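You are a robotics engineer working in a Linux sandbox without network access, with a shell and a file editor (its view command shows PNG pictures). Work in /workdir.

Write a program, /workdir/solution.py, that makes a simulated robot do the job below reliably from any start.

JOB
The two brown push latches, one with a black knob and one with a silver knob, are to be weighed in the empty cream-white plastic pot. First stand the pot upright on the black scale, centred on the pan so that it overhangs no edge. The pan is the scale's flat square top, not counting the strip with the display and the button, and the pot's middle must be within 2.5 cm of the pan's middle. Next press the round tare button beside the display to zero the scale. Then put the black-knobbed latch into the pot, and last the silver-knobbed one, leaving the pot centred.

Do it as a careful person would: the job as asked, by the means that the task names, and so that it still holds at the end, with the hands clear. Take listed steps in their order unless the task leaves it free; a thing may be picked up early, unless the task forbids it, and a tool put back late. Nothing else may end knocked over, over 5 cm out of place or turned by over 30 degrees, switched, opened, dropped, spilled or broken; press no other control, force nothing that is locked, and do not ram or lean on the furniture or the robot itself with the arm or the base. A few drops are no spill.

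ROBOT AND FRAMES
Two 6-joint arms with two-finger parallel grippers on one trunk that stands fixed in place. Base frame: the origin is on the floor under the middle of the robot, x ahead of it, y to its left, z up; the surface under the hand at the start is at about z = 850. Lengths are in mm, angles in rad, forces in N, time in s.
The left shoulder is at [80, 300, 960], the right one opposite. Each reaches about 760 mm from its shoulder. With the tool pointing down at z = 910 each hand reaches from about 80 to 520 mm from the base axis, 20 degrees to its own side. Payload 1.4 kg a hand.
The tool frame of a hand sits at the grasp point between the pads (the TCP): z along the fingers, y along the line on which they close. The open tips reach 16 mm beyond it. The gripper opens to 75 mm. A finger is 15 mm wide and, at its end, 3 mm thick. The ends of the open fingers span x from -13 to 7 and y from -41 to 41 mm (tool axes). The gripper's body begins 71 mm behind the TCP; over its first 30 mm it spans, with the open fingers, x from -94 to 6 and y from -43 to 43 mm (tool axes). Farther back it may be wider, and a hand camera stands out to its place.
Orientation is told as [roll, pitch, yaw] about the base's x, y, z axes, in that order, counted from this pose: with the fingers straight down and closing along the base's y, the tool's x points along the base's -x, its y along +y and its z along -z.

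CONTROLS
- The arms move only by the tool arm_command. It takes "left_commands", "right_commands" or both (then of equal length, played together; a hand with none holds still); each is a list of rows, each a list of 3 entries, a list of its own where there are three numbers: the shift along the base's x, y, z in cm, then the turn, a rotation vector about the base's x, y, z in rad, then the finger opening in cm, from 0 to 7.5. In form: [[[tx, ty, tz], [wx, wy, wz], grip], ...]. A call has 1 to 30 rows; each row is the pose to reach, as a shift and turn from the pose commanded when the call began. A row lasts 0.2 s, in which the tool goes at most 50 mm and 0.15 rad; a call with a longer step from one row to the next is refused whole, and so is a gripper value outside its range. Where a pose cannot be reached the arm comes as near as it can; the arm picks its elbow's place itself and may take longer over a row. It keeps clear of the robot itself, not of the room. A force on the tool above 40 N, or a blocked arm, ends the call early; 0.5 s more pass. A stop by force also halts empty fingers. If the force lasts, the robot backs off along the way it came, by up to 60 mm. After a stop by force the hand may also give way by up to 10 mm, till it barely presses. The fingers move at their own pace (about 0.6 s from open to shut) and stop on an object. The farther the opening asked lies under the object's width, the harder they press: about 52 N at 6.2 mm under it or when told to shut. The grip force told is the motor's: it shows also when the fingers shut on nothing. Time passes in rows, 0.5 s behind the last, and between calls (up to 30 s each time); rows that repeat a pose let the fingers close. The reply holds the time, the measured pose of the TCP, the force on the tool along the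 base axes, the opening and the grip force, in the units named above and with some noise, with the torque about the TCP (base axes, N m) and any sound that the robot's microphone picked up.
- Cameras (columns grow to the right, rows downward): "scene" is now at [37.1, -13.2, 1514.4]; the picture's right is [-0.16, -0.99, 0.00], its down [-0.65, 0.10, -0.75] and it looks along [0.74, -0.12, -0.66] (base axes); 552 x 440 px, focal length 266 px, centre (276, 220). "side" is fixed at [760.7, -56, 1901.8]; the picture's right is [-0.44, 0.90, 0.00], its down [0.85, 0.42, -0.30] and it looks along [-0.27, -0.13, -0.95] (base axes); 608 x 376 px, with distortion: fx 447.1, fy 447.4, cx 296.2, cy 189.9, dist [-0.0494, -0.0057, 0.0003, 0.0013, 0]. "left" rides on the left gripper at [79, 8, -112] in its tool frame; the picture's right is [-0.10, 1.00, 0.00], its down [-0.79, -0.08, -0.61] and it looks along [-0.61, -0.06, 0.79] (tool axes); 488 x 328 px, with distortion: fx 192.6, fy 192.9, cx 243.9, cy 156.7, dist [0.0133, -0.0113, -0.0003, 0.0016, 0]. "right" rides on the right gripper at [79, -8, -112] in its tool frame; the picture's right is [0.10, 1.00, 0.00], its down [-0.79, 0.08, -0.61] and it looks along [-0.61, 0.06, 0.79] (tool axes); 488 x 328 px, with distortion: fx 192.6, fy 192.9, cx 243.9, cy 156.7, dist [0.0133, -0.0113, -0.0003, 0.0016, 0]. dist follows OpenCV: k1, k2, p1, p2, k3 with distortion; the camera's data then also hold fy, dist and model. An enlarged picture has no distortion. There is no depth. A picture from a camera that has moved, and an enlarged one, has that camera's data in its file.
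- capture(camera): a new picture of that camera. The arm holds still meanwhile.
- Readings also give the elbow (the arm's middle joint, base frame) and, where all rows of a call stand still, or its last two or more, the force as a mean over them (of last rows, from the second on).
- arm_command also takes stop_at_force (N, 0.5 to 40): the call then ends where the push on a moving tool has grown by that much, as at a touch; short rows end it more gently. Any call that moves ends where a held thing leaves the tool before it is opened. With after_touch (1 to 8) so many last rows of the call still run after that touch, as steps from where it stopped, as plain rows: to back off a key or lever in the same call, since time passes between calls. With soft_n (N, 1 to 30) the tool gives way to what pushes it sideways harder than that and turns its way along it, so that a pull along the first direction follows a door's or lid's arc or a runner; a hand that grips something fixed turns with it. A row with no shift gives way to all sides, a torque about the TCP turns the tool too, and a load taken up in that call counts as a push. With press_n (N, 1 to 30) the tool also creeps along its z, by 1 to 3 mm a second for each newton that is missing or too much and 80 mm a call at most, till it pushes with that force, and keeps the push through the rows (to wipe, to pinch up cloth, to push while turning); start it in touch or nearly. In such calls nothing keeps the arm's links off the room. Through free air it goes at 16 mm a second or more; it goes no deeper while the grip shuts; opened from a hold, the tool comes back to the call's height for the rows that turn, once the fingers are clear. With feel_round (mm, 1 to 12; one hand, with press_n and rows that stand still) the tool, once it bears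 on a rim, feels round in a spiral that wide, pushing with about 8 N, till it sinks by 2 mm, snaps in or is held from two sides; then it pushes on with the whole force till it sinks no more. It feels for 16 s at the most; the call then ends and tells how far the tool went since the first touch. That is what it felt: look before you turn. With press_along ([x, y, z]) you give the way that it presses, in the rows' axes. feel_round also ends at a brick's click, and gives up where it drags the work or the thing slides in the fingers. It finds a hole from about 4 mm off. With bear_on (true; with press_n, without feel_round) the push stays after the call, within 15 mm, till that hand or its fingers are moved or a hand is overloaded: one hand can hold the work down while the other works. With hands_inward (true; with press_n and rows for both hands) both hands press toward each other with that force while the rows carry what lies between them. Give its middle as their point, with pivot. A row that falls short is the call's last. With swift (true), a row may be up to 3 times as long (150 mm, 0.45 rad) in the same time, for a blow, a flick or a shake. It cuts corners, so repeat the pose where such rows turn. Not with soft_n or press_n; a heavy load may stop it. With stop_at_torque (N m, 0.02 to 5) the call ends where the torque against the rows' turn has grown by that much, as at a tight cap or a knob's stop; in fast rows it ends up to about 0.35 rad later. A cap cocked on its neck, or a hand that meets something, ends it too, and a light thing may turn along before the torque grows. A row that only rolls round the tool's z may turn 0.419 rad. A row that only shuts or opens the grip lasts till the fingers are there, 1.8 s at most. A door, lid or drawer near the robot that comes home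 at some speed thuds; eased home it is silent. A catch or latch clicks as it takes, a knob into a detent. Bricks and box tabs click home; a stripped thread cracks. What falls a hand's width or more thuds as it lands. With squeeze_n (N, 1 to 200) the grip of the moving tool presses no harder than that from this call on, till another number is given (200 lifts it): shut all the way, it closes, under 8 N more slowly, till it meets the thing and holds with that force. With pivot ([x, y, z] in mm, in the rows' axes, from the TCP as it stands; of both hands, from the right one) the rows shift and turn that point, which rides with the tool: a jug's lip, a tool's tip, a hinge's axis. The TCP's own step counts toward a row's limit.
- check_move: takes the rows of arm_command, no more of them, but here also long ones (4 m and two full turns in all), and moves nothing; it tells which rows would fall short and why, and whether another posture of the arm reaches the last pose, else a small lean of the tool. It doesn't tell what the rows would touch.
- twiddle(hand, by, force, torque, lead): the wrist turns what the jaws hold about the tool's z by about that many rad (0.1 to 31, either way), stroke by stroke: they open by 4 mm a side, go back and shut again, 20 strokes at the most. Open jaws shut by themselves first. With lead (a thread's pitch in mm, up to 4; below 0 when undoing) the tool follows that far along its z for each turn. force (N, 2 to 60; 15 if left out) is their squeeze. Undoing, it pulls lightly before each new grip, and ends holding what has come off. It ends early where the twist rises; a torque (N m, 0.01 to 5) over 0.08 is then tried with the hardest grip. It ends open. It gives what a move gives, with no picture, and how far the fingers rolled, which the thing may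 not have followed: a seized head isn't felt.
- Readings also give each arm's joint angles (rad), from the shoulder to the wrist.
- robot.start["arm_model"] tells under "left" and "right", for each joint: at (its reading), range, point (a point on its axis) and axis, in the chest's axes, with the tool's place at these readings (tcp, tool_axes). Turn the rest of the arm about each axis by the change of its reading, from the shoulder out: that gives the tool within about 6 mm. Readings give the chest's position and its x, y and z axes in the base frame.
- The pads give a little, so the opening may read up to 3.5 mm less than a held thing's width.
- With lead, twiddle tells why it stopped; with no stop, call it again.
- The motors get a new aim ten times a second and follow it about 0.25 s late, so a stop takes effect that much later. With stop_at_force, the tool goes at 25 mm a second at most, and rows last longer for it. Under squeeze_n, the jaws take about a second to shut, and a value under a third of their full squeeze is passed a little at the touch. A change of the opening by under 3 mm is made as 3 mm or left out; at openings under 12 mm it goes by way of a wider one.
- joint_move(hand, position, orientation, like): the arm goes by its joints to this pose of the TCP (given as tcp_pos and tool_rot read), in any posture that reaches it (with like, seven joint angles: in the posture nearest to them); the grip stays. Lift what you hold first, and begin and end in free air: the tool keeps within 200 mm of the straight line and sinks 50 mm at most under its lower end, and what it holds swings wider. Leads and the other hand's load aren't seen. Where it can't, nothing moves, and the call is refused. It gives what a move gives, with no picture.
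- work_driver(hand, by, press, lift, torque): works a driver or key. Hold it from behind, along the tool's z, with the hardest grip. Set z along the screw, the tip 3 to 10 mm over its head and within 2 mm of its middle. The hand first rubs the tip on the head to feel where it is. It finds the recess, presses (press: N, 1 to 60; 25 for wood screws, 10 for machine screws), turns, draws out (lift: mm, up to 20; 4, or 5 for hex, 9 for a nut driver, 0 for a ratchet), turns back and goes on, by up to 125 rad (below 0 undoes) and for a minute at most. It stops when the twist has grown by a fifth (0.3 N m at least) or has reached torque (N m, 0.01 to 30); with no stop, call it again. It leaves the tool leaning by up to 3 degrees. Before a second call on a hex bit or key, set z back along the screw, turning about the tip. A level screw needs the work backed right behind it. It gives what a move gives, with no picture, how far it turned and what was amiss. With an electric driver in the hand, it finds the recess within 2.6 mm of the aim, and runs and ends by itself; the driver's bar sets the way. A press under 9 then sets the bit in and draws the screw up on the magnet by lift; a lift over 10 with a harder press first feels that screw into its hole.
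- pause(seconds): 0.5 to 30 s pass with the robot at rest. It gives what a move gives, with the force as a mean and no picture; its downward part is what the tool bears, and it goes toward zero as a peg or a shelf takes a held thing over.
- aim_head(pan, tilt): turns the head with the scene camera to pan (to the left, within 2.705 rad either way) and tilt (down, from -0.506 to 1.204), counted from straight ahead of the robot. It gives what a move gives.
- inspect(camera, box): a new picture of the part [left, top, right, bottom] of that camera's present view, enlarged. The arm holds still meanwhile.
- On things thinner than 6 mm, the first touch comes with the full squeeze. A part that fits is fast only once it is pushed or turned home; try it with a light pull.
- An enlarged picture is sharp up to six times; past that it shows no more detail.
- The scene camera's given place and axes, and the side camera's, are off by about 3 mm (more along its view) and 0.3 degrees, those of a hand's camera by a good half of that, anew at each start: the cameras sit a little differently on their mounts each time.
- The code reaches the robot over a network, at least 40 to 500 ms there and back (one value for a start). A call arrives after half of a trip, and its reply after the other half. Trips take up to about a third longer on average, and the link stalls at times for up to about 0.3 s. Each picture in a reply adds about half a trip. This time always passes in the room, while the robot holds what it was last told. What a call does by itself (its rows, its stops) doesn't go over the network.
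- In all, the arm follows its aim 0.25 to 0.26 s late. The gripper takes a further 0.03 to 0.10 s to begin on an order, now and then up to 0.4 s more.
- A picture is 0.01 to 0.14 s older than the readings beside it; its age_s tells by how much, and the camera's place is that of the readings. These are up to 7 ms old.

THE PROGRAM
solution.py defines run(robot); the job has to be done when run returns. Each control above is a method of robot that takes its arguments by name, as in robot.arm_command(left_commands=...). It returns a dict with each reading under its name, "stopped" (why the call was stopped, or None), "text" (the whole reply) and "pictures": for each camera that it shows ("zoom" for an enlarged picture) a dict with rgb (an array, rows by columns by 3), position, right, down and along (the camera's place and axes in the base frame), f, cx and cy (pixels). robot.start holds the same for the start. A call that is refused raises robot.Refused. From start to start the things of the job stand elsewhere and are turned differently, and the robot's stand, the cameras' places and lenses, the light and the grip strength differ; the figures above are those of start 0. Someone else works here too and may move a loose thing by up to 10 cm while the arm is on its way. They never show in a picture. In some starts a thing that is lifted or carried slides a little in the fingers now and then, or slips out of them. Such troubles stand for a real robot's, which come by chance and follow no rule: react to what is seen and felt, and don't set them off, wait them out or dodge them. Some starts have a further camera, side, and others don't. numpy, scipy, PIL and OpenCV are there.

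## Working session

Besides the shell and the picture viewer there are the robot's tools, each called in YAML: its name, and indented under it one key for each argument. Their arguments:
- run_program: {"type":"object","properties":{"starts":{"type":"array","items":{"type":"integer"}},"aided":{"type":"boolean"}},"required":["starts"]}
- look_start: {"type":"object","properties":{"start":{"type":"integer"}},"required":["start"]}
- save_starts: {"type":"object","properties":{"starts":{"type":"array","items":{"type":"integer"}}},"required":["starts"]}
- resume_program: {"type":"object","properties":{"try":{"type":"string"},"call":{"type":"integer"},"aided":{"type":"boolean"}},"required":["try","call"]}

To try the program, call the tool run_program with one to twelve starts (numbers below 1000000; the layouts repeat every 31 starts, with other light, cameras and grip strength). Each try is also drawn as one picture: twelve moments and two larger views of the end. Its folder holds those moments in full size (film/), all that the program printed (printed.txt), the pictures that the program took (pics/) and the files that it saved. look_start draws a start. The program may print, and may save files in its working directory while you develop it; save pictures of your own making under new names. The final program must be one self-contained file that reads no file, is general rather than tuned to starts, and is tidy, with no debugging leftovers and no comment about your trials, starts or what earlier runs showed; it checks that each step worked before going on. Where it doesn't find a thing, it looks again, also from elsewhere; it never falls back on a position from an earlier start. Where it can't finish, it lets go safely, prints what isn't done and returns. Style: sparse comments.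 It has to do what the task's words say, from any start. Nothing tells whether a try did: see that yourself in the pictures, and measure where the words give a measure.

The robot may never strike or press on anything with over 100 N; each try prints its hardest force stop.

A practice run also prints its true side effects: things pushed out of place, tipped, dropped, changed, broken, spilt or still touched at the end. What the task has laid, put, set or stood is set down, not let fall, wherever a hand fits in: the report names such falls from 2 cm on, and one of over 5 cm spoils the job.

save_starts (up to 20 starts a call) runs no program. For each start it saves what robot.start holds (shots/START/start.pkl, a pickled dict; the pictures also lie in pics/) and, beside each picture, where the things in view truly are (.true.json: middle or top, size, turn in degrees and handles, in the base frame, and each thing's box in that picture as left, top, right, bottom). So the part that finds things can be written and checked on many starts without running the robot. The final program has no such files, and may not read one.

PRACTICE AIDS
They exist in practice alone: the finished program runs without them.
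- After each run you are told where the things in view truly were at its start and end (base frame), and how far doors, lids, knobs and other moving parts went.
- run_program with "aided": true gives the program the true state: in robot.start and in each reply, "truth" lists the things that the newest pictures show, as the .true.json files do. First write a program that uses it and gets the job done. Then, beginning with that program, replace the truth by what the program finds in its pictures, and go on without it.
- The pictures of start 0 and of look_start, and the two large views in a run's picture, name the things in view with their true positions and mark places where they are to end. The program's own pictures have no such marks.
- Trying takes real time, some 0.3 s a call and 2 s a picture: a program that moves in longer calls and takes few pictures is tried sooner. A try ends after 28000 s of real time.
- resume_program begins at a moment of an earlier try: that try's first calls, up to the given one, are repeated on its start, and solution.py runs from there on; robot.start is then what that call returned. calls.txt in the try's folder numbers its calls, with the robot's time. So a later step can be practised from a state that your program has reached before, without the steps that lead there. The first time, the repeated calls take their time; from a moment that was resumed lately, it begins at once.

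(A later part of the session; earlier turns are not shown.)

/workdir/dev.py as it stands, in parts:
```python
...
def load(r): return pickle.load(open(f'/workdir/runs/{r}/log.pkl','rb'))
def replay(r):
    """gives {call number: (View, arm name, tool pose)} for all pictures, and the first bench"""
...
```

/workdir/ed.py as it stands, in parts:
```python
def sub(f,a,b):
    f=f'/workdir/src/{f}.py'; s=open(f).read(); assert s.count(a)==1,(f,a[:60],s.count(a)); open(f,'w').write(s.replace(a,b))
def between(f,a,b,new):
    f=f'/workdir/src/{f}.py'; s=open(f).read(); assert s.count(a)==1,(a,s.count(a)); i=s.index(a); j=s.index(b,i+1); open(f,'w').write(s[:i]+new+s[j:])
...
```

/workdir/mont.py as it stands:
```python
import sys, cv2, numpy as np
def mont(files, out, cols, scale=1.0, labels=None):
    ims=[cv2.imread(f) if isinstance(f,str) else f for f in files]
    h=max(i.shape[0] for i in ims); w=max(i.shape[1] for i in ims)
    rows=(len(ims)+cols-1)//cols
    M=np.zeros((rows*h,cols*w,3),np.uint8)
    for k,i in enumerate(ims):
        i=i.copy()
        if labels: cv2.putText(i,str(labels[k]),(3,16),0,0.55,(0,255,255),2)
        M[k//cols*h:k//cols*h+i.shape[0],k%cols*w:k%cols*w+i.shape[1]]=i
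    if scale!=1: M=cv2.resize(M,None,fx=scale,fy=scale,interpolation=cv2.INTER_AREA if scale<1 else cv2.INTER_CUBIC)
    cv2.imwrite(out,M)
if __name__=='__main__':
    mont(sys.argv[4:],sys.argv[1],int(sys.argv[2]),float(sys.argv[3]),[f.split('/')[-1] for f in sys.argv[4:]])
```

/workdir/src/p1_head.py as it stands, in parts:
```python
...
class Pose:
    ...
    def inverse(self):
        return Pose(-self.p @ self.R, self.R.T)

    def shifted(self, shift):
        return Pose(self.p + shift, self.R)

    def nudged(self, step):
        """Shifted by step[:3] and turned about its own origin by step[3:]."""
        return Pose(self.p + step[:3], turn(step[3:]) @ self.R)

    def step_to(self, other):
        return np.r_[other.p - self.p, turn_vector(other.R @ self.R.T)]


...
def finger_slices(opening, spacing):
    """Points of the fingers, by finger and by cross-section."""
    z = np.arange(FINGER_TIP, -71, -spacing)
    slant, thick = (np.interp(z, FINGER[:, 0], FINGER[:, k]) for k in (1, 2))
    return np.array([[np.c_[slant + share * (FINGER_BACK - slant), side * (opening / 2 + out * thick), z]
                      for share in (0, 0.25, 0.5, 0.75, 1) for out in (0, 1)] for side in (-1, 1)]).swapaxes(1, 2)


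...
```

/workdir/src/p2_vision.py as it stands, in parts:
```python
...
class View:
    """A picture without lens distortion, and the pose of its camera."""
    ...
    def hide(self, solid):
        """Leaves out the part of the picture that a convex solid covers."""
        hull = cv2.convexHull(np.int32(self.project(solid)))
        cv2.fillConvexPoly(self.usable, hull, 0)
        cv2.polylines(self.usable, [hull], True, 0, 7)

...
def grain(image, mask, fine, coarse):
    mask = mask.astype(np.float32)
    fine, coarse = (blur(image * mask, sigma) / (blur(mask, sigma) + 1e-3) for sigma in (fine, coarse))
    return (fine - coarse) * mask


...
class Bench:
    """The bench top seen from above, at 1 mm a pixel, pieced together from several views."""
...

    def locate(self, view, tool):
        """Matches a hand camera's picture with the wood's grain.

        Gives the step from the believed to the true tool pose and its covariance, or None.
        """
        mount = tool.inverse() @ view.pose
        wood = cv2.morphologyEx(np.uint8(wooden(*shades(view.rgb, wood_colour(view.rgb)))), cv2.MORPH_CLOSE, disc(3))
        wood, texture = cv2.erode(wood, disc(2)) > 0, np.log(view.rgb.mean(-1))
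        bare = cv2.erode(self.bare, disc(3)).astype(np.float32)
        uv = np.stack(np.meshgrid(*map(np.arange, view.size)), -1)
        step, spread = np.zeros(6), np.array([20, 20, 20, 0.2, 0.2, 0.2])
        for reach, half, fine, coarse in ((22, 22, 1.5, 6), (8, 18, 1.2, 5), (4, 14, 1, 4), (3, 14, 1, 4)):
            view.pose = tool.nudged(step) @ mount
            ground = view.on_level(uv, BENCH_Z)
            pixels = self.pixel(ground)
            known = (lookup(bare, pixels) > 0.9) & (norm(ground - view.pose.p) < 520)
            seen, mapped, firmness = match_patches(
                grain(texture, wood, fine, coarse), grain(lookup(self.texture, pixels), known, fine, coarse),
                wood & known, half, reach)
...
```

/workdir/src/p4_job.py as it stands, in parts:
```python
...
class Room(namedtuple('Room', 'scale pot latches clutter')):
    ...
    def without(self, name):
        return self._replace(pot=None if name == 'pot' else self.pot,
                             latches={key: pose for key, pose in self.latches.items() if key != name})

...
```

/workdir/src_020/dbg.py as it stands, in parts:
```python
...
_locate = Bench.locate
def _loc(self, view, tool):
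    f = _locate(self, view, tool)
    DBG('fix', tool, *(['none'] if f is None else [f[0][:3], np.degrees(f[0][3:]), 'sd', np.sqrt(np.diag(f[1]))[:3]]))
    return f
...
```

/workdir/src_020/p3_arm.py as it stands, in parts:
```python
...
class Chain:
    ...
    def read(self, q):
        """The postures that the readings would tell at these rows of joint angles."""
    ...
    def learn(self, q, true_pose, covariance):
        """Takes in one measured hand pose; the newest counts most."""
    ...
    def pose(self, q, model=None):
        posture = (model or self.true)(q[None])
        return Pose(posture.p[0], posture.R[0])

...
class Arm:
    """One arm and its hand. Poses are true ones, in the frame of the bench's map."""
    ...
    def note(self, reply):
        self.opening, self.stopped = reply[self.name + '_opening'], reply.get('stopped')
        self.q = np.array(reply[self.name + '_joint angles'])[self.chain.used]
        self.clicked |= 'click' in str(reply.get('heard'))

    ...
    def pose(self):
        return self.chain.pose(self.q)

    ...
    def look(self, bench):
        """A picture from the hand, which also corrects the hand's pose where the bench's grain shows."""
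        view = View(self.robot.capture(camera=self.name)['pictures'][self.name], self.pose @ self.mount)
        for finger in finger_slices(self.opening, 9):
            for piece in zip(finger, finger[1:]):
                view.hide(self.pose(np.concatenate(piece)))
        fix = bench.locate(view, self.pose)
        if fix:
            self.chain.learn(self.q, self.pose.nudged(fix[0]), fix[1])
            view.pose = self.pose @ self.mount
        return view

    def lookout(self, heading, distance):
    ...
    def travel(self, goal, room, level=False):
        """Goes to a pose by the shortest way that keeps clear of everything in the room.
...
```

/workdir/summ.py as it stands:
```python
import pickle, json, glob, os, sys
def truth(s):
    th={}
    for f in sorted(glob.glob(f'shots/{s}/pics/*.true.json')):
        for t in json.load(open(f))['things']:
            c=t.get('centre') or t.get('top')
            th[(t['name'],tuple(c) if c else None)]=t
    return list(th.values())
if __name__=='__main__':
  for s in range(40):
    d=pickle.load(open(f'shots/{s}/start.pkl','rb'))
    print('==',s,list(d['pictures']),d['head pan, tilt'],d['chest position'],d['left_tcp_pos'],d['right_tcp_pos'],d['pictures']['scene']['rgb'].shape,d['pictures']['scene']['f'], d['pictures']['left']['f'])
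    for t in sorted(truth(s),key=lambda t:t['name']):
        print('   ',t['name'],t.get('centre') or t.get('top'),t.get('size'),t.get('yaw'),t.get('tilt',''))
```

```bash
cd /workdir && cat src/p4_job.py
```

```text
# ---------------------------------------------------------------- planning

def box_gap(points, half):
    beyond = np.abs(points) - half
    return norm(np.maximum(beyond, 0)) + np.minimum(beyond.max(-1), 0)


def floor_at(scale, place):
    return PAN_Z if box_gap(scale.inverse()(place)[:2], SCALE_HALF) < 0 else BENCH_Z


class Room(namedtuple('Room', 'scale pot latches clutter')):
    """What one survey has found. Latches are listed by the knob's colour."""

    def clearance(self, points, wary=True):
        """How far each point is from the nearest thing; wary also counts things of unknown height."""
        gaps = [points[..., 2] - BENCH_Z, box_gap(self.scale.inverse()(points) - 10 * Z, [*SCALE_HALF, 10])]
        gaps += [box_gap(latch.inverse()(points) - 7.5 * Z, [31, 17, 15]) for latch in self.latches.values()]
        if self.pot:
            local = self.pot.inverse()(points)
            gaps.append(box_gap(np.stack([norm(local[..., :2]), local[..., 2] - POT_H / 2], -1), [POT_R, POT_H / 2]))
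        if wary:
            gaps.append(np.maximum(lookup(self.clutter, Bench.pixel(points)), points[..., 2] - BENCH_Z - CLUTTER_H))
        return np.min(gaps, 0)

    def without(self, name):
        return self._replace(pot=None if name == 'pot' else self.pot,
                             latches={key: pose for key, pose in self.latches.items() if key != name})

    def pot_offset(self):
        """How far the pot is from the pan's middle; infinite if it does not stand on the pan."""
        standing = upright(self.pot) and self.pot.p[2] > PAN_Z - 6
        return norm((self.pot.p - self.scale(PAN))[:2]) if standing else np.inf

    def crowding(self, poses, points, ground=0.0):
        """The cost of holding these points of the hand at each pose; nearness to the ground is free."""
        points = np.array([pose(points) for pose in poses])
        points[..., 2] = np.maximum(points[..., 2], ground + 14)
        known, wary = (self.clearance(points, wary).min(1) for wary in (False, True))
        return np.where(known > 2, 0.5 * np.maximum(12 - known, 0) + 0.2 * np.maximum(12 - wary, 0), np.inf)


Grip = namedtuple('Grip', 'pose width opening risk')


def cheapest(plans, trouble, doubt=0):
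    """The plan of least cost; doubt blurs the costs, so that a failed plan is not tried for ever."""
    chance = np.random.default_rng(doubt)
    best = min(plans, key=lambda plan: plan[0] + max(doubt - 1, 0) * chance.random(), default=[np.inf])
    if best[0] == np.inf:
        raise Setback(trouble)
    DBG('plan cost', best[0])
    return best[1:]


def pot_grip(pitch, side):
    """The tool's pose in the pot's frame, with the wall between the fingers."""
    R = tool_axes(0, pitch)
    rim = (finger_points(0) @ R[2]).min() + np.interp(pitch, (0.8, 1.3), (22, 14))
    return Pose([2 - PAD @ R[0], side * (POT_R + POT_INNER_R) / 2, POT_H - rim], R)


def best_heading(arm, room, pot, grip):
    """The cost of holding the pot at this pose, and the pose turned about its axis as suits the arm."""
    leaning = Pose(pot.p, turn(np.cross(Z, pot.R[:, 2])))
    frames = [leaning @ Pose(R=turn(Z * (arm.heading(pot.p) + off))) for off in np.arange(-1.2, 1.21, 0.15)]
    poses = [frame @ grip for frame in frames]
    cost = (arm.chain.strain(poses) + 0.5 * arm.chain.strain([pose.shifted(Z * 40) for pose in poses])
            + room.without('pot').crowding(poses, hand_points(45, 6)))
    return cost.min(), frames[cost.argmin()]


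def plan_pot_move(arms, room, goal, doubt):
    """The arm, its grip and the pot's frames before and after taking it to the goal."""
    plans = []
    for arm, pitch, side in itertools.product(arms, np.radians(np.arange(5, 76, 10)), (1, -1)):
        grip = pot_grip(pitch, side)
        cost, frame = best_heading(arm, room, room.pot, grip)
        if cost < np.inf:
            further_cost, end = best_heading(arm, room, goal, grip)
            plans.append((cost + further_cost + 3 * (pitch - 0.45) ** 2, arm, grip, frame, end))
    return cheapest(plans, 'no hand reaches both the pot and the pan', doubt)


def plan_press(arms, room, doubt):
    """The arm and its pose with a corner of the shut fingers on the button."""
    button, plans = room.scale(BUTTON), []
    options = lattice((-0.4, -0.2, 0, 0.2, 0.4), np.radians(np.arange(10, 61, 5)), (-0.3, 0, 0.3))
    for arm in arms:
        poses = [Pose(button, tool_axes(arm.heading(button) + off, pitch, roll)) @ Pose(-PRESSING_CORNER)
                 for off, pitch, roll in options]
        pressed = [pose.shifted(-Z * PRESS_DEPTH) for pose in poses]
        cost = (arm.chain.strain(poses) + arm.chain.strain([pose.shifted(Z * 40) for pose in poses])
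                + room.crowding(pressed, finger_points(0), PAN_Z) + room.crowding(pressed, HOUSING)
                + 2 * (options[:, 1] - 0.5) ** 2 + 3 * options[:, 2] ** 2)
        plans += [(c, arm, pose) for c, pose in zip(cost, poses)]
    return cheapest(plans, 'no hand reaches the button', doubt)


def latch_grips(latch, floor):
    """Ways to take the latch as it lies."""
    holds = [(latch.R @ Y, x * X, 2 * BODY_HALF[1], floor, abs(x) / 40) for x in (-21, -10, 10, 21)]
    holds += [(latch.R @ Z, 19 * X, 2 * BODY_HALF[2], floor, 0.5), (latch.R @ Z, KNOB * (1, 1, 0.6), 33, floor, 0.8)]
    # A skew or canted grip turns the latch as it shuts, but reaches farther.
    twists = [(Z, skew) for skew in (-0.4, -0.2, 0.2, 0.4)]
    if not upright(latch):
        twists += [(Z, -0.6), (Z, 0.6)] + [(latch.R @ X, cant) for cant in (-0.5, -0.25, 0.25, 0.5)]
    holds += [(turn(about * angle) @ axis, centre, width, ground, 2 + 5 * abs(angle))
              for axis, centre, width, ground, _ in holds if abs(centre[0]) > 15 for about, angle in twists]
    if upright(latch):
        holds += [(axis, KNOB, 2 * KNOB_R, floor + 2 * BODY_HALF[2], 3.5) for axis in circle(1, 0, 24)[:12]]
    grips = []
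    for (axis, centre, width, ground, risk), sign in itertools.product(holds, (1, -1)):
        across = sign * axis
        if abs(across[2]) > 0.55:
            continue
        down = across * across[2] - Z
        level = np.column_stack([np.cross(across, down) / norm(down), across, down / norm(down)])
        for opening, tightness in ((width + 22, 0), (width + 12, 2 + risk)):
            fingers = finger_points(opening, 9)
            for pitch in np.radians([-25, -15, -5, 5, 15, 25, 35, 42, 47, 50, 53, 56]):
                R = level @ turn(-Y * pitch)
                place = latch(centre) - R @ PAD
                tips, housing = (place[2] + (points @ R[2]).min() for points in (fingers, HOUSING))
                rise = max(ground + TIP_CLEARANCE - tips, floor + 6 - housing, -3)
                if rise < 8:
                    grips.append(Grip(Pose(place + Z * rise, R), width, opening, risk + tightness + max(rise, 0) / 5))
    return grips


def way_into_pot(R, held, width, floor):
    """The tool's poses from the pot's foot, over the rim and as deep as it gets, and the cost of letting go there."""
    latch, hand = held(LATCH_POINTS) @ R.T, finger_points(width + RELEASE_WIDENING) @ R.T
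    hand = hand[hand[:, 2].argsort()]
    flat = np.float32(np.r_[latch, hand][:, :2])
    fits, too_many = 0, len(hand)
    while too_many - fits > 1:
        count = (fits + too_many) // 2
        if cv2.minEnclosingCircle(flat[:len(latch) + count])[1] < POT_INNER_R - WALL_CLEARANCE:
            fits = count
        else:
            too_many = count
    deep = max(POT_H + 2 - hand[fits, 2], floor - latch[:, 2].min())
    high = POT_H + 12 - min(latch[:, 2].min(), hand[0, 2])
    poses = []
    for z, inside in ((high, 0), (deep, np.searchsorted(hand[:, 2], POT_H + 2 - deep))):
        middle = cv2.minEnclosingCircle(flat[:len(latch) + inside])[0]
        poses.append(Pose([-middle[0], -middle[1], z], R))
    fall = deep - floor + (latch[:, 2].min() + (R @ held.p)[2] - BODY_HALF[2]) / 2
    on_end = max(abs(R[2] @ held.R[:, 0]) - 0.75, 0)
    return *poses, fall / 6 + max(fall - 30, 0) / 3 + 16 * on_end


def pot_approaches(arm, room):
    """The hand's axes that reach into the pot, with their rough cost."""
    offs = (-0.4, -0.2, 0, 0.2, 0.4)
    axes = [tool_axes(arm.heading(room.pot.p) + off, pitch, roll) for pitch, roll, off
            in lattice(np.radians(np.arange(10, 81, 5)), (-0.8, -0.4, 0, 0.4, 0.8), offs)]
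    deep, high = ([Pose(room.pot.p + Z * z - 8 * R[:, 2], R) for R in axes] for z in (80, 135))
    cost = arm.chain.strain(deep) + 0.3 * arm.chain.strain(high) + room.crowding(deep, HOUSING)
    return [(row.min(), axes[k * len(offs) + row.argmin()])
            for k, row in enumerate(cost.reshape(-1, len(offs))) if row.min() < np.inf]


def plan_release(arm, room, held, width, floor):
    """The hand's axes for setting the held latch down in the pot."""
    ways = [way_into_pot(R, held, width, floor) for _, R in pot_approaches(arm, room)]
    if not ways:
        raise Setback('the pot is out of reach')
    high, deep = ([way[k].shifted(room.pot.p) for way in ways] for k in (0, 1))
    cost = arm.chain.strain(deep) + 0.3 * arm.chain.strain(high) + room.crowding(deep, HOUSING)
    return cheapest([(c + way[2], way[0].R) for c, way in zip(cost, ways)], 'the pot is out of reach')[0]


def plan_latch_move(arms, room, colour, floor, doubt):
    """The arm and its grip, in the latch's frame, for setting the latch down in the pot."""
    latch, others, plans = room.latches[colour], room.without(colour), []
    ground = floor_at(room.scale, latch.p)
    grips = latch_grips(latch, ground)
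    hands = {opening: hand_points(opening, 6) for opening in {grip.opening for grip in grips}}
    risks = [grip.risk + others.crowding([grip.pose], hands[grip.opening], ground)[0] for grip in grips]
    for arm in arms if grips else []:
        costs = arm.chain.strain([grip.pose for grip in grips]) + risks
        usable = [k for k in costs.argsort()[:90] if costs[k] < np.inf]
        approaches = sorted(pot_approaches(arm, room), key=lambda approach: approach[0])[:30] if usable else []
        for k in usable:
            grip = grips[k]._replace(pose=latch.inverse() @ grips[k].pose)
            release = [cost + way_into_pot(R, grip.pose.inverse(), grip.width, floor)[2] for cost, R in approaches]
            plans.append((costs[k] + min(release, default=np.inf), arm, grip))
    return cheapest(plans, f'no hand reaches both the {colour}-knobbed latch and the pot', doubt)


# ---------------------------------------------------------------- looking for the things

def spot_scale(bench, close_up, last):
    """The scale; at first sight also its height, as its apparent size tells it."""
    guesses = bench.scale_guesses()
    if last:
        guesses = [last] + [guess for guess in guesses if norm(guess.p - last.p) < 160]
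    fits = []
    for guess in guesses:
        view = close_up(guess.p + 20 * Z, 0.4)
        pose, met = fit_edges(view, scale_edges, guess, [10, 10, 0 if last else 8, 0, 0, 0.1], (8, 5, 3, 2, 1.5))
        DBG('scale', view, scale_edges, pose, met)
        fits.append((met, pose, view))
        if met > 0.68:
            break
    met, pose, view = max(fits, key=lambda fit: fit[0], default=(0, None, None))
    if met < (0.47 if last else 0.6):
        return None
    if not last:
        return facing_right_way(view, pose)
    return pose if pose.R[:, 0] @ last.R[:, 0] > 0 else pose @ Pose(R=turn(Z * np.pi))


def spot_pot(bench, close_up, scale):
    place = bench.pot_guess(PAN_Z)
    if floor_at(scale, place) == BENCH_Z:
        place = bench.pot_guess(BENCH_Z)
    view = close_up(place + 50 * Z, 0.3)
    pose, met = find_pot(view, place, floor_at(scale, place))
    DBG('pot', view, pot_edges, pose, met)
    return pose if met > 0.68 else None


def spot_latches(bench, close_up, room, colours, least):
    """The latches outside the pot by their knob's colour; it has to find the first colour."""
    fits = []
    for place in bench.latch_guesses():
        if len(fits) < len(colours) and not covered(bench.views[0], room.pot, POT_SOLID, [place])[0]:
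            view = close_up(place, 0.3)
            fit = find_latch(view, place, floor_at(room.scale, place))
            DBG('latch', view, latch_edges, fit.pose, fit.score, fit.knob_light)
            if fit.score > least and all(norm(fit.pose.p - other.pose.p) > 25 for other in fits):
                fits.append(fit)

    def agreement(colour, fit):
        unmoved = colour in room.latches and norm(room.latches[colour].p - fit.pose.p) < 10
        return 0.3 * unmoved + np.nan_to_num(fit.knob_light - 0.42) * (1 if colour == 'silver' else -1)

    order = max(itertools.permutations(colours, len(fits)), key=lambda order: sum(map(agreement, order, fits)))
    return {colour: fit.pose for colour, fit in zip(order, fits)} if colours[0] in order else None


# ---------------------------------------------------------------- the job

HEAD_AIMS = ((-0.1, 0.9), (0.15, 0.8), (-0.35, 0.8))


class Job:
    def __init__(self, robot):
        self.robot = robot
        self.arms = [Arm(robot, 'left'), Arm(robot, 'right')]
        self.bench = self.room = self.overview = self.display = None
        self.head_aim, self.head_error, self.setbacks, self.centrings = 0, 0 * X, 0, 0
        self.placed = self.tared = self.pressed = self.clicked = False
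        self.to_add, self.carried, self.released = ['black', 'silver'], False, False
        self.refuge = None

    # Looking

    def park(self, arm):
        if norm(arm.pose.p - arm.home.p) > 60:
            arm.withdraw()
            arm.swing(arm.home)

    def zoom(self, place, share):
        """An enlarged view of a place from the head; share is its width over its distance."""
        half = np.array([1, 0.8]) * max(self.overview.f * share, self.overview.size[0] / 6) / 2
        centre = np.clip(self.overview.project(place), half, self.overview.size - half)
        box = np.r_[centre - half, centre + half].astype(int).tolist()
        return self.head_view(self.robot.inspect(camera='scene', box=box)['pictures']['zoom'])

    def head_view(self, picture):
        return View(picture, camera_pose(picture).shifted(self.head_error))

    def map_bench(self):
        pan, tilt = HEAD_AIMS[self.head_aim % len(HEAD_AIMS)]
        self.robot.aim_head(pan=pan, tilt=tilt)
        self.overview = self.head_view(self.robot.capture(camera='scene')['pictures']['scene'])
        self.bench = Bench([self.overview] + [self.zoom(np.array([550, y, BENCH_Z]), 0.68) for y in (330, -330, 0)])

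    def search(self, name, spot, *known):
        """Looks for a thing from the head and then, if need be, from the hands."""
        found = spot(self.bench, self.zoom, *known)
        for arm in self.arms[::-1]:
            for y in (-150, 150, -450) if arm.name == 'right' else (100, -200, 400):
                if found is None:
                    arm.swing(arm.lookout(arm.heading(np.array([550, y, 0])), 520))
                    view = arm.look(self.bench)
                    found = spot(Bench([view]), lambda *_: view, *known)
            self.park(arm)
        if found is None:
            self.head_aim += 1
            raise Unseen(f'the {name} was not found')
        return found

    def survey(self):
        """Finds the scale and the pot with the hands out of the way. Tells whether the display has changed."""
        for arm in self.arms:
            self.park(arm)
        self.map_bench()
        scale = self.search('scale', spot_scale, self.room and self.room.scale)
        if self.room is None:
            along = self.overview.pose.R[:, 2]
            shift = along * (BENCH_Z - scale.p[2]) / along[2]
            self.head_error, scale = self.head_error + shift, scale.shifted(shift)
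            self.map_bench()
        pot = self.search('pot', spot_pot, scale)
        self.room = Room(scale, pot, self.room.latches if self.room else {}, None)
        view = self.zoom(scale(DISPLAY), 0.2)
        before, self.display = self.display, display_ink(view, scale)
        DBG('display', view, self.display, None if before is None or self.display is None else ink_change(before, self.display))
        return None if before is None or self.display is None else ink_change(before, self.display) > 0.27

    def find_the_rest(self, changed):
        """Finds the latches that are still to go in; one that is gone while the weight has changed is in."""
        latches = {}
        while self.to_add and not latches:
            try:
                least = 0.6 if self.released else 0.48
                latches = self.search(self.to_add[0] + '-knobbed latch', spot_latches, self.room, self.to_add, least)
            except Unseen:
                if not (self.carried and (changed or self.released)):
                    raise
                self.count_latch()
        solids = [self.room.scale(SCALE_TOP), self.room.pot(POT_SOLID), *(p(LATCH_POINTS) for p in latches.values())]
        self.room = self.room._replace(latches=latches, clutter=self.bench.clutter(solids))
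        self.carried = self.released = False

    def count_latch(self):
        self.to_add.pop(0)
        self.carried = self.released = False

    def watch(self, view, shape, pose):
        """Where the thing is in a hand's picture; if it is in sight, it has to be about where it is expected."""
        if view.within(view.project(pose(shape.edges(view, pose)[:, :3]))).sum() < 20:
            DBG('unseen ' + shape.name)
            return pose
        shifts = lattice(2.5 * outward(6), 2.5 * outward(6), 3.5 * outward(2 if shape is POT else 0))
        found, met = track(view, shape, [pose], shifts, shape.freedom)
        DBG('watch ' + shape.name, view, shape.edges, found, met, pose.step_to(found))
        if met < 0.45 * 0.9 ** min(self.setbacks, 3):
            raise Setback(f'the {shape.name} is not where it was expected')
        return found

    # Handling

    def approach(self, arm, goal, opening):
        """Lets the hand find its true pose high over the bench, then brings it to the goal."""
        arm.grip = opening
        distance = norm((goal.p - arm.chain.points[0])[:2])
        wanted = max(len(arm.chain.fixes), 1) + 1
        for off, short in ((0, 0), (0.25, 70), (-0.25, 0), (0.5, 0), (-0.5, 70)):
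            if len(arm.chain.fixes) < wanted:
                arm.swing(arm.lookout(arm.heading(goal.p) + off, min(distance, 520) - short))
                arm.look(self.bench)
        arm.travel(goal, self.room)

    def take(self, arm, shape, pose, grip, width, opening):
        """Closes in on a thing under the eye of the hand's camera and grips it."""
        self.approach(arm, (pose @ grip).shifted(Z * 60), opening)
        pose = self.watch(arm.look(self.bench), shape, pose)
        arm.go((pose @ grip).shifted(Z * 28))
        for _ in range(2):
            pose = self.watch(arm.look(self.bench), shape, pose)
            arm.lower(pose @ grip)
        DBG('at grip', (pose @ grip).inverse()(arm.pose.p))
        arm.set_grip(0, squeeze_n=40)
        if not (arm.holding and -6 < arm.opening - width < 9):
            arm.let_go(opening)
            raise Setback(f'the fingers missed the {shape.name}')
        held = arm.pose.inverse() @ Pose(pose.p, (arm.pose @ grip.inverse()).R)
        arm.load = held(shape.points)
        self.refuge = arm.pose, pose(shape.points)[:, 2].min()
        return held

    def check_hold(self, arm, view, shape, held):
        """How the thing sits in the fingers now; the pot has to be held by more than their tips."""
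        if not arm.holding:
            raise Setback(f'the {shape.name} has slipped out')
        in_hand = copy.copy(view)
        in_hand.pose = arm.mount
        found, met = find_hold(in_hand, shape, held, arm.opening)
        DBG('held ' + shape.name, view, shape.edges, arm.pose @ found, met, held.step_to(found))
        held = found if met > 0.5 else held
        arm.load = held(shape.points)
        view.hide(arm.pose(arm.load))
        if shape is POT:
            depth = POT_H - held.inverse()(finger_points(0))[:, 2].min()
            DBG('pot depth', depth, 'tilt', np.degrees(np.arccos((arm.pose @ held).R[2, 2])))
            if depth < 7 or arm.opening < 2:
                raise Setback('the pot has slid down in the fingers')
        return held

    def recover(self):
        """Puts down what a hand still holds, and takes the hands out of the way."""
        self.setbacks += 1
        for arm in self.arms:
            try:
                if len(arm.load):
                    arm.set_grip(0)
                if len(arm.load) and arm.holding:
                    pose, floor = self.refuge
                    if norm((pose.p - arm.pose.p)[:2]) > 15:
                        room = self.room.without('pot' if len(arm.load) == len(POT_SOLID) else self.to_add[0])
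                        if room.pot:
                            arm.withdraw()
                        arm.travel(arm.resting(pose, floor + 20), room, level=True)
                    arm.lower(arm.resting(pose, floor - 1))
            except Exception as reason:
                print(f'While putting down: {reason}')
            try:
                if len(arm.load):
                    arm.let_go(20)
                self.park(arm)
            except Exception as reason:
                print(f'While clearing the hands: {reason}')

    # The steps

    def centre_pot(self):
        """Carries the pot to the pan's middle, or slides it there if it stands on the pan already."""
        room, middle = self.room, self.room.scale(PAN)
        arm, grip, pot, goal = plan_pot_move(self.arms, room, Pose(middle), self.setbacks)
        DBG('pot plan', arm.name, pot @ grip)
        held = self.take(arm, POT, pot, grip, POT_R - POT_INNER_R, 45)
        if room.pot_offset() < np.inf:
            goal, heights = Pose(middle, pot.R), (0, -1.5)
        else:
            heights = (10, -1.5)
            arm.rise(arm.resting(arm.pose, max(PAN_Z, self.refuge[1]) + 18))
            held = self.check_hold(arm, arm.look(self.bench), POT, held)
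            arm.travel(arm.resting(goal @ held.inverse(), PAN_Z + 20), room.without('pot'), level=True)
        for height in heights:
            self.refuge, view = (arm.pose, PAN_Z), arm.look(self.bench)
            held = self.check_hold(arm, view, POT, held)
            self.watch(view, SCALE, room.scale)
            arm.lower(arm.resting(goal @ held.inverse(), PAN_Z + height))
        DBG('set down', (arm.pose @ held).p - middle)
        arm.let_go(24)
        self.centrings += 1

    def tare(self):
        """Presses the button, deeper step by step until it clicks."""
        arm, touch = plan_press(self.arms, self.room, self.setbacks)
        DBG('tare plan', arm.name, touch)
        self.approach(arm, touch.shifted(Z * 45), 0)
        for height in (20, 4):
            view = arm.look(self.bench)
            self.watch(view, SCALE, self.room.scale)
            self.watch(view, POT, self.room.pot)
            arm.lower(touch.shifted(Z * height))
        arm.clicked, self.pressed = False, True
        for _ in range(5):
            if not arm.clicked:
                arm.go(touch.shifted(-Z * PRESS_DEPTH), 3)
                DBG('press', arm.pose.p - touch.p, arm.clicked)
        self.clicked = arm.clicked
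        arm.rise(touch.shifted(Z * 35))

    def add_latch(self):
        room, colour = self.room, self.to_add[0]
        floor = POT_FLOOR + (3 if colour == 'black' else 33)
        arm, grip = plan_latch_move(self.arms, room, colour, floor, self.setbacks)
        DBG('latch plan', colour, arm.name, room.latches[colour] @ grip.pose, 'risk', grip.risk, grip.opening, float(grip.width))
        held = self.take(arm, LATCH, room.latches[colour], grip.pose, grip.width, grip.opening)
        self.carried, pot, width = True, room.pot, arm.opening + 1
        arm.rise(arm.pose.shifted(Z * 25))
        held = self.check_hold(arm, arm.look(self.bench), LATCH, held)
        axes = plan_release(arm, room.without(colour), held, width, floor)
        high, deep, _ = way_into_pot(axes, held, width, floor)
        DBG('release plan', deep)
        arm.travel(high.shifted(pot.p + Z * 18), room.without(colour))
        for _ in range(2):
            view = arm.look(self.bench)
            held = self.check_hold(arm, view, LATCH, held)
            pot = self.watch(view, POT, pot)
            high, deep, _ = way_into_pot(axes, held, width, floor)
            arm.lower(high.shifted(pot.p))
        try:
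            arm.go(high.nudged(high.step_to(deep) / 2).shifted(pot.p), 8)
            arm.lower(deep.shifted(pot.p), stop_at_force=22)
        except Stopped:
            if not arm.holding or arm.pose(arm.load)[:, 2].min() > pot.p[2] + POT_H - 20:
                raise
        DBG('deep', arm.look(self.bench), pot_edges, pot, arm.pose.p - pot.p - deep.p, 'lowest', arm.pose(arm.load)[:, 2].min() - pot.p[2], 'tilt', np.degrees(np.arccos((arm.pose @ held).R[2, 2])), 'mid', (arm.pose @ held).p[2] - pot.p[2])
        self.released = arm.holding
        arm.let_go(RELEASE_WIDENING + 2)
        arm.go(high.shifted(pot.p), 10)

    def allowed_offset(self):
        """The empty pot is centred closely, to leave room for the nudges that the latches give it."""
        if self.centrings > 3:
            return 18
        return 14 if self.tared or self.centrings > 1 else 9

    def advance(self):
        """Looks at the bench, checks the last step and does the next one. Tells whether all is done."""
        changed = self.survey()
        if self.pressed:
            self.tared, self.pressed = self.clicked or bool(changed), False
        if self.released and changed and self.room.pot_offset() < 30:
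            self.count_latch()
        self.find_the_rest(changed)
        self.placed = self.room.pot_offset() < self.allowed_offset()
        DBG('state', self.room.pot_offset(), (self.room.pot.p - self.room.scale(PAN))[:2], 'changed', changed, 'tared', self.tared, self.to_add)
        if not self.placed:
            self.tared &= len(self.to_add) < 2
            self.centre_pot()
        elif not self.tared:
            self.tare()
        elif self.to_add:
            self.add_latch()
        else:
            return True
        self.setbacks = 0
        return False

    def left_to_do(self):
        steps = ['centring the pot on the pan'] * (not self.placed) + ['zeroing the scale'] * (not self.tared)
        return steps + [f'putting in the {colour}-knobbed latch' for colour in self.to_add]


def run(robot):
    job = Job(robot)
    for _ in range(14):
        try:
            if job.advance():
                print('Done: the pot is centred, the scale was zeroed and both latches are in.')
                return
        except Exception as reason:
            print(f'Setback: {reason}')
            DBG('setback', reason)
            job.recover()
    job.recover()
    print('Not done:', ', '.join(job.left_to_do()) or 'the last check')
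```

```bash
cd /workdir && cat dev.py src/dbg.py build.py ed.py rep.py && cat t12.py && ls runs | tail -30
```

```text
import pickle,time,sys,glob
exec(''.join(open(f'/workdir/src/{p}.py').read() for p in ['p1_head','p2_vision','p3_arm','p4_job']))
from summ import truth
from mont import mont
np.set_printoptions(suppress=True,linewidth=220,precision=1)
def DBG(*a): pass
def img(view): return np.uint8(np.clip(view.rgb-6,0,255))[...,::-1].copy()
def draw(view,edges,pose,im=None,col=(0,255,0)):
    im=img(view) if im is None else im
    for u in view.project(pose(edges(view,pose)[:,:3])): cv2.circle(im,tuple(np.int32(np.clip(u,-999,999)*16)),10,col,-1,cv2.LINE_AA,4)
    return im
def load(r): return pickle.load(open(f'/workdir/runs/{r}/log.pkl','rb'))
def replay(r):
    """gives {call number: (View, arm name, tool pose)} for all pictures, and the first bench"""
    st,L=load(r)
    class Rb: start=st
    A={h:Arm(Rb,h) for h in('left','right')}; V={}; B=None; zs=[]
    for k,(n,kw,o) in enumerate(L):
        if n=='arm_command':
            for h in A:
                if h+'_commands' in kw: A[h].note(o)
        if n=='inspect' or (n=='capture' and kw['camera']=='scene'):
            v=View(list(o['pictures'].values())[0]); V[k+1]=(v,None,None); zs.append(v)
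            if len(zs)==4: B=Bench(zs)
        elif n=='capture':
            a=A[kw['camera']]; v=View(o['pictures'][a.name],a.pose@a.mount); f=B.locate(v,a.pose)
            if f: a.chain.learn(a.q,a.pose.nudged(f[0]),f[1]); v.pose=a.pose@a.mount
            V[k+1]=(v,a.name,a.pose)
    return V,B

import pickle, time, traceback
LOG = []
def _fmt(a):
    if isinstance(a, Pose):
        z = a.R[:, 2]
        if z[2] < -0.1:
            return '%s pitch %.0f head %.0f ydir %.0f/%.0f' % (np.round(a.p, 1), np.degrees(np.arccos(np.clip(-z[2], -1, 1))), np.degrees(np.arctan2(z[1], z[0])), np.degrees(np.arctan2(a.R[1, 1], a.R[0, 1])), np.degrees(np.arcsin(a.R[2, 1])))
        return '%s rot%s' % (np.round(a.p, 1), np.degrees(turn_vector(a.R)).round())
    if isinstance(a, np.ndarray):
        return str(np.round(a, 2 if a.size == 6 else 1)) if a.size < 20 else 'arr'
    if isinstance(a, (float, np.floating)):
        return '%.2f' % a
    return str(a)
NOTES = []
def DBG(tag, *args):
    np.set_printoptions(suppress=True, linewidth=200)
    args = list(args)
    if tag == 'setback' and not isinstance(args[0], Setback): print(traceback.format_exc()[-700:])
    if args and isinstance(args[0], View):
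        view = args.pop(0); im = np.uint8(np.clip(view.rgb - 6, 0, 255))[..., ::-1].copy()
        try:
            if args and callable(args[0]):
                edges = args.pop(0)
                for u in view.project(args[0](edges(view, args[0])[:, :3])):
                    cv2.circle(im, tuple(np.int32(np.clip(u, -999, 999) * 16)), 10, (0, 255, 0), -1, cv2.LINE_AA, 4)
            elif args and isinstance(args[0], np.ndarray) and args[0].ndim == 2:
                k = args[0]; im[:k.shape[0], :k.shape[1]] = np.uint8(k * 255)[..., None]
        except Exception: pass
        cv2.imwrite('d%03d_%s.jpg' % (len(LOG), tag.replace(' ', '_')), im)
    line = '%d %s %s' % (len(LOG), tag, ' '.join(map(_fmt, args)))
    NOTES.append(line)
    if tag.startswith('!'): print(line)
class Logged:
    def __init__(s, r): s.r = r; s.start = r.start; s.Refused = r.Refused
    def __getattr__(s, name):
        def call(**kw):
            out = getattr(s.r, name)(**kw); LOG.append((name, kw, out))
            if name == 'arm_command':
                h = 'left' if 'left_commands' in kw else 'right'; rows = kw[h + '_commands']
                extra = [l for l in out['text'].split('\n') if not l.startswith(('left', 'right', 't:', 'chest', 'head'))]
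                NOTES.append('   %d t%.0f %s n%d d%s g%.0f -> %s op %.1f gf %.0f F%s %s' % (len(LOG), out['t'], h[0], len(rows), np.round(np.array(rows[-1][0]) * 10, 1), rows[-1][2] * 10, out[h + '_tcp_pos'], out[h + '_opening'], out[h + '_grasp_force'], np.round(out[h + '_wrist_force']), ' | '.join(extra)[:300]))
                if out['stopped'] or 'sound' in out['text']: print(len(LOG), 'STOP' if out['stopped'] else '', ' | '.join(extra)[:200])
            return out
        return call
_locate = Bench.locate
def _loc(self, view, tool):
    f = _locate(self, view, tool)
    DBG('fix', tool, *(['none'] if f is None else [f[0][:3], np.degrees(f[0][3:]), 'sd', np.sqrt(np.diag(f[1]))[:3]]))
    return f
Bench.locate = _loc
_run = run
def run(robot):
    t0 = time.process_time()
    try: _run(Logged(robot))
    except Exception: print(traceback.format_exc()[-900:])
    finally:
        print('calls', len(LOG), 'pics', sum(n in ('capture', 'inspect') for n, _, _ in LOG), 'cpu %.0f' % (time.process_time() - t0))
        open('notes.txt', 'w').write('\n'.join(NOTES) + '\n')
        pickle.dump((robot.start, LOG), open('log.pkl', 'wb'))
import sys,re,ast
parts=['p1_head','p2_vision','p3_arm','p4_job']
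src=''.join(open(f'/workdir/src/{p}.py').read() for p in parts)
if 'final' in sys.argv:
    lines=src.split('\n'); drop=set()
    for n in ast.walk(ast.parse(src)):
        if isinstance(n,ast.Expr) and isinstance(n.value,ast.Call) and getattr(n.value.func,'id','')=='DBG': drop|=set(range(n.lineno-1,n.end_lineno))
    src='\n'.join(l for k,l in enumerate(lines) if k not in drop); assert 'DBG' not in src
else:
    for x in sys.argv[1:]: src+=open(x).read()
    src+=open('/workdir/src/dbg.py').read()
ast.parse(src); open('/workdir/solution.py','w').write(src); print(len(src.split('\n')),'lines')
def sub(f,a,b):
    f=f'/workdir/src/{f}.py'; s=open(f).read(); assert s.count(a)==1,(f,a[:60],s.count(a)); open(f,'w').write(s.replace(a,b))
def between(f,a,b,new):
    f=f'/workdir/src/{f}.py'; s=open(f).read(); assert s.count(a)==1,(a,s.count(a)); i=s.index(a); j=s.index(b,i+1); open(f,'w').write(s[:i]+new+s[j:])
H,V,A,J='p1_head','p2_vision','p3_arm','p4_job'
import sys,glob,re
pat=sys.argv[2] if len(sys.argv)>2 else 'state|setback|deep|plan (left|right|black|silver)|set down|stopped'
for d in sorted(glob.glob(f'/workdir/runs/{sys.argv[1]}')):
    print('==',d.split('/')[-1])
    for l in open(d+'/notes.txt'):
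        if re.search(pat,l):
            l=re.sub(r' rot\[[^\]]*\]| ydir \S+|changed |tared ','',l.strip()); l=re.sub(r' +',' ',l).replace("'",'')
            if ' deep ' in l: l=re.sub(r'deep \[[^\]]*\]','deep',l)
            print(l[:140])
from dev import *
import re
for r,k in (('020_start137',137),('017_start90',29)):
    st,L=load(r); V,B=replay(r); v,h,tool=V[k]; mount=tool.inverse()@v.pose
    print(r,[(j+1,np.round(o[h+'_joint angles'],2).tolist(),o[h+'_tcp_pos']) for j,(n,kw,o) in enumerate(L[:k]) if n=='arm_command' and h+'_commands' in kw][-3:])
    for d in [(0,0,0),(0,0,-20),(-10,0,-20),(-15,8,-25),(0,0,15),(10,0,15)]:
        for tilt in (-.06,0,.06):
            t=Pose(tool.p+d,turn(tool.R[:,1]*tilt)@tool.R); v.pose=t@mount; f=B.locate(v,t)
            if f: s=tool.step_to(t.nudged(f[0])); print('  ',d,tilt,s[:3],np.degrees(s[3:]),np.sqrt(np.diag(f[1]))[:3])
    print(''.join(l[:120]+'\n'*(len(l)>120) for l in open(f'runs/{r}/notes.txt') if ' fix ' in l and k-18<int(l.split()[0])<k+14))
018_start133
018_start135
018_start144
018_start148
018_start153
018_start154
019_start128
019_start130
019_start132
019_start134
019_start136
019_start139
019_start140
019_start146
019_start147
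019_start149
019_start151
019_start152
020_start128
020_start137
020_start138
020_start141
020_start142
020_start143
020_start145
020_start150
020_start151
020_start155
020_start162
020_start175
```

```bash
cd /workdir && cat > tretry.py <<'E'
from dev import *
import os
runs=[os.path.basename(d) for p in sys.argv[1:] for d in sorted(glob.glob('runs/'+p))]
tot=0;none=0;rec=0
for r in runs:
    st,L=load(r)
    class Rb: start=st
    A={h:Arm(Rb,h) for h in('left','right')}; B=None; zs=[]; err=0*X; first=True
    notes=open(f'runs/{r}/notes.txt').read().split('\n')
    failed={int(l.split()[0]) for l in notes if ' fix ' in l and l.endswith('none')}
    for k,(n,kw,o) in enumerate(L):
        if n=='arm_command':
            for h in A:
                if h+'_commands' in kw: A[h].note(o)
        if n=='capture' and kw['camera']=='scene': zs=[]
        if n=='inspect' or (n=='capture' and kw['camera']=='scene'):
            zs.append(View(list(o['pictures'].values())[0]))
            if len(zs)==4: pend=list(zs); B=None
        elif n=='capture':
            if B is None: B=Bench(pend)
            a=A[kw['camera']]; v=View(o['pictures'][a.name],a.pose@a.mount)
            for finger in finger_slices(a.opening, 9):
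                for piece in zip(finger, finger[1:]): v.hide(a.pose(np.concatenate(piece)))
            tool=a.pose; t0=time.time(); f=B.locate(v,tool); tot+=1
            if not f:
                none+=1; out=[]
                for dz,tilt in ((-20,0),(20,0),(0,.06),(0,-.06)):
                    t=tool.nudged(np.r_[0,0,dz,tool.R[:,1]*tilt]); v.pose=t@a.mount; g=B.locate(v,t)
                    if g: s=tool.step_to(t.nudged(g[0])); out.append((dz,tilt,s[:3].round(1),np.degrees(s[3:]).round(1),np.sqrt(np.diag(g[1]))[:3].round(1)))
                if out:
                    rec+=1; print(r,k+1,'nfix',len(a.chain.fixes),tool.p.round(),'%.1fs'%(time.time()-t0))
                    for x in out: print('    ',*x)
            else: a.chain.learn(a.q,tool.nudged(f[0]),f[1])
print(tot,none,rec)
E
(timeout 550 python tretry.py '020_*' > /tmp/r1.txt 2>&1 &  timeout 550 python tretry.py '019_*' > /tmp/r2.txt 2>&1; wait); cat /tmp/r1.txt /tmp/r2.txt | cut -c1-130 | head -120
```

```text
020_start137 137 nfix 18 [ 546.   50. 1050.] 0.8s
     -20 0 [-14.3   3.8 -27.3] [ 2.1  4.1 -0.2] [0.7 1.  0.5]
     0 0.06 [-14.1   3.6 -27.5] [ 2.1  4.1 -0.2] [1.  1.1 0.9]
398 9 1
019_start152 148 nfix 17 [ 686.  -44. 1020.] 0.7s
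     -20 0 [-4.   1.   1.8] [-0.2 -0.1 -0.6] [7.1 7.6 5.8]
361 11 1
```

```bash
cd /workdir && python - <<'E'
from ed import *
between(V,'''    def locate(self, view, tool):''','''        mount = tool.inverse() @ view.pose''','''    def locate(self, view, tool, step):
        """Matches a hand camera's picture with the wood's grain.

        Refines a step from the believed to the true tool pose. Gives it with its covariance, or None.
        """
''')
sub(V,'''        step, spread = np.zeros(6), np.array([20, 20, 20, 0.2, 0.2, 0.2])''','''        spread = np.array([20, 20, 20, 0.2, 0.2, 0.2])''')
sub(A,'''        fix = bench.locate(view, self.pose)
        if fix:
            self.chain.learn(self.q, self.pose.nudged(fix[0]), fix[1])
            view.pose = self.pose @ self.mount
        return view
''','''        for sag in (0, 1, -1):
            fix = bench.locate(view, self.pose, sag * np.r_[-14 * Z, 0.04 * self.pose.R[:, 1]])
            if fix:
                self.chain.learn(self.q, self.pose.nudged(fix[0]), fix[1])
                view.pose = self.pose @ self.mount
                break
        return view
''')
sub(J,"arm.travel(high.shifted(pot.p + Z * 18), room.without(colour))","arm.travel(high.shifted(pot.p + Z * 26), room.without(colour))")
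s=open('src/dbg.py').read()
s=s.replace("def _loc(self, view, tool):\n    f = _locate(self, view, tool)","def _loc(self, view, tool, step):\n    f = _locate(self, view, tool, step)")
open('src/dbg.py','w').write(s)
s=open('dev.py').read()
s=s.replace("f=B.locate(v,a.pose)","f=B.locate(v,a.pose,np.zeros(6))")
open('dev.py','w').write(s)
E
cat > t13.py <<'E'
from dev import *
for r,k in (('020_start137',137),('017_start90',29)):
    V,B=replay(r); v,h,tool=V[k]; mount=tool.inverse()@v.pose
    for sag in (0,1,-1):
        f=B.locate(v,tool,sag*np.r_[-14*Z,0.04*tool.R[:,1]]); print(r,sag,f and (f[0][:3],np.degrees(f[0][3:])))
E
python t13.py; grep -n "fix\|watch\|setback" runs/017_start90/notes.txt | sed -n 1,22p | cut -c1-200
```

```text
020_start137 0 None
020_start137 1 (array([-14.4,   3.9, -27.5]), array([ 2.1,  4.1, -0.2]))
020_start137 -1 None
017_start90 0 (array([-0.2, -0.3, -0.1]), array([ 0.1, -0. , -0. ]))
017_start90 1 (array([-0.2, -0.3, -0.1]), array([ 0.1, -0. , -0.1]))
017_start90 -1 (array([-0.2, -0.3, -0.1]), array([ 0.1, -0. , -0.1]))
14:21 fix [ 350.6   19.9 1059.3] pitch 19 head 48 ydir 138/0 none
16:23 fix [ 230.    15.  1060.4] pitch 15 head 61 ydir 152/-0 [-2.2 -2.   1.7] [-1.6 -0.6 -2.5] sd [5.5 8.  7.2]
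18:25 fix [ 417.4  -66.4 1058.5] pitch 19 head 33 ydir 123/-0 [-3.6  3.6 -0. ] [-0.4 -0.8 -0.3] sd [1.5 3.3 2.5]
20:27 fix [ 526.8  215.4 1010.8] pitch 67 head 61 ydir 151/0 none
21:27 watch pot [570.3 198.4 861.8] rot[ 0.  0. 61.] 0.97 [-1.66  2.63 11.78  0.    0.   -0.  ]
23:29 fix [525.4 213.7 983.1] pitch 64 head 61 ydir 151/-0 [  0.5  -0.6 -10.2] [-0.6  0.3 -0.3] sd [1.  1.2 0.8]
24:29 watch pot [571.2 195.9 864.9] rot[ 0.  0. 61.] 0.52 [ 0.86 -2.44  3.08  0.    0.   -0.  ]
26:31 fix [525.8 212.8 957.5] pitch 64 head 61 ydir 151/0 [-1.3  1.2 -0. ] [-0.1 -0.1  0.2] sd [0.7 1.1 0.6]
27:31 watch pot [571.7 196.  850.4] rot[ 0.  0. 61.] 0.65 [  0.59   0.01 -14.41   0.     0.     0.  ]
34:37 fix [526.3 211.7 980.9] pitch 64 head 61 ydir 151/0 [-1.4  1.  -0.1] [ 0.1  0.  -0. ] sd [1.5 1.6 1.2]
40:41 fix [662.  -10.6 992.4] pitch 66 head 22 ydir 112/1 none
47:45 fix [660.1 -12.1 974.7] pitch 62 head 22 ydir 112/1 none
66:62 fix [ 459.7 -151.6 1061.1] pitch 19 head 19 ydir 110/-0 [ 0.5 -3.7  1.6] [ 0.3 -0.1 -0.2] sd [2.  3.5 4.8]
68:64 fix [ 573.1 -107.3  930.2] pitch 35 head 20 ydir 110/-0 [ 0.8 -3.2  2. ] [ 0.3 -0.5  0.1] sd [1.2 1.1 1.3]
69:64 watch scale [664.  -51.8 850. ] rot[0. 0. 1.] 0.73 [ 0.14 -1.44 -0.   -0.    0.    0.01]
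70:64 watch pot [682.  -51.9 868.7] rot[ 0.  0. -0.] 0.85 [ 0.16 -0.18  0.67 -0.   -0.    0.  ]
74:68 fix [ 573.  -107.2  906.3] pitch 35 head 21 ydir 111/-0 [ 0.7 -0.4 -1. ] [ 0. -0.  0.] sd [1.2 1.  1.1]
75:68 watch scale [664.9 -50.6 850. ] rot[-0.  0. -0.] 0.86 [ 1.07 -0.27 -0.   -0.   -0.   -0.  ]
76:68 watch pot [681.7 -52.6 868.8] rot[ 0.  0. -0.] 0.78 [-0.16 -0.81  0.78  0.    0.    0.  ]
95:88 fix [ 439.1  -91.7 1057.7] pitch 20 head 30 ydir 119/1 [-0.  -0.4 -0.6] [-0.1  0.2 -0.1] sd [1.  1.8 1.2]
97:90 fix [ 586.4  -14.5 1021.2] pitch 65 head 24 ydir 114/0 [-1.5  1.   0.8] [-0.1 -0.  -0.2] sd [5.7 4.4 4.1]
98:90 watch pot [613.7 -52.9 869.1] rot[ 0.  0. 24.] 0.97 [ 0.32  1.12  1.07 -0.   -0.    0.  ]
```

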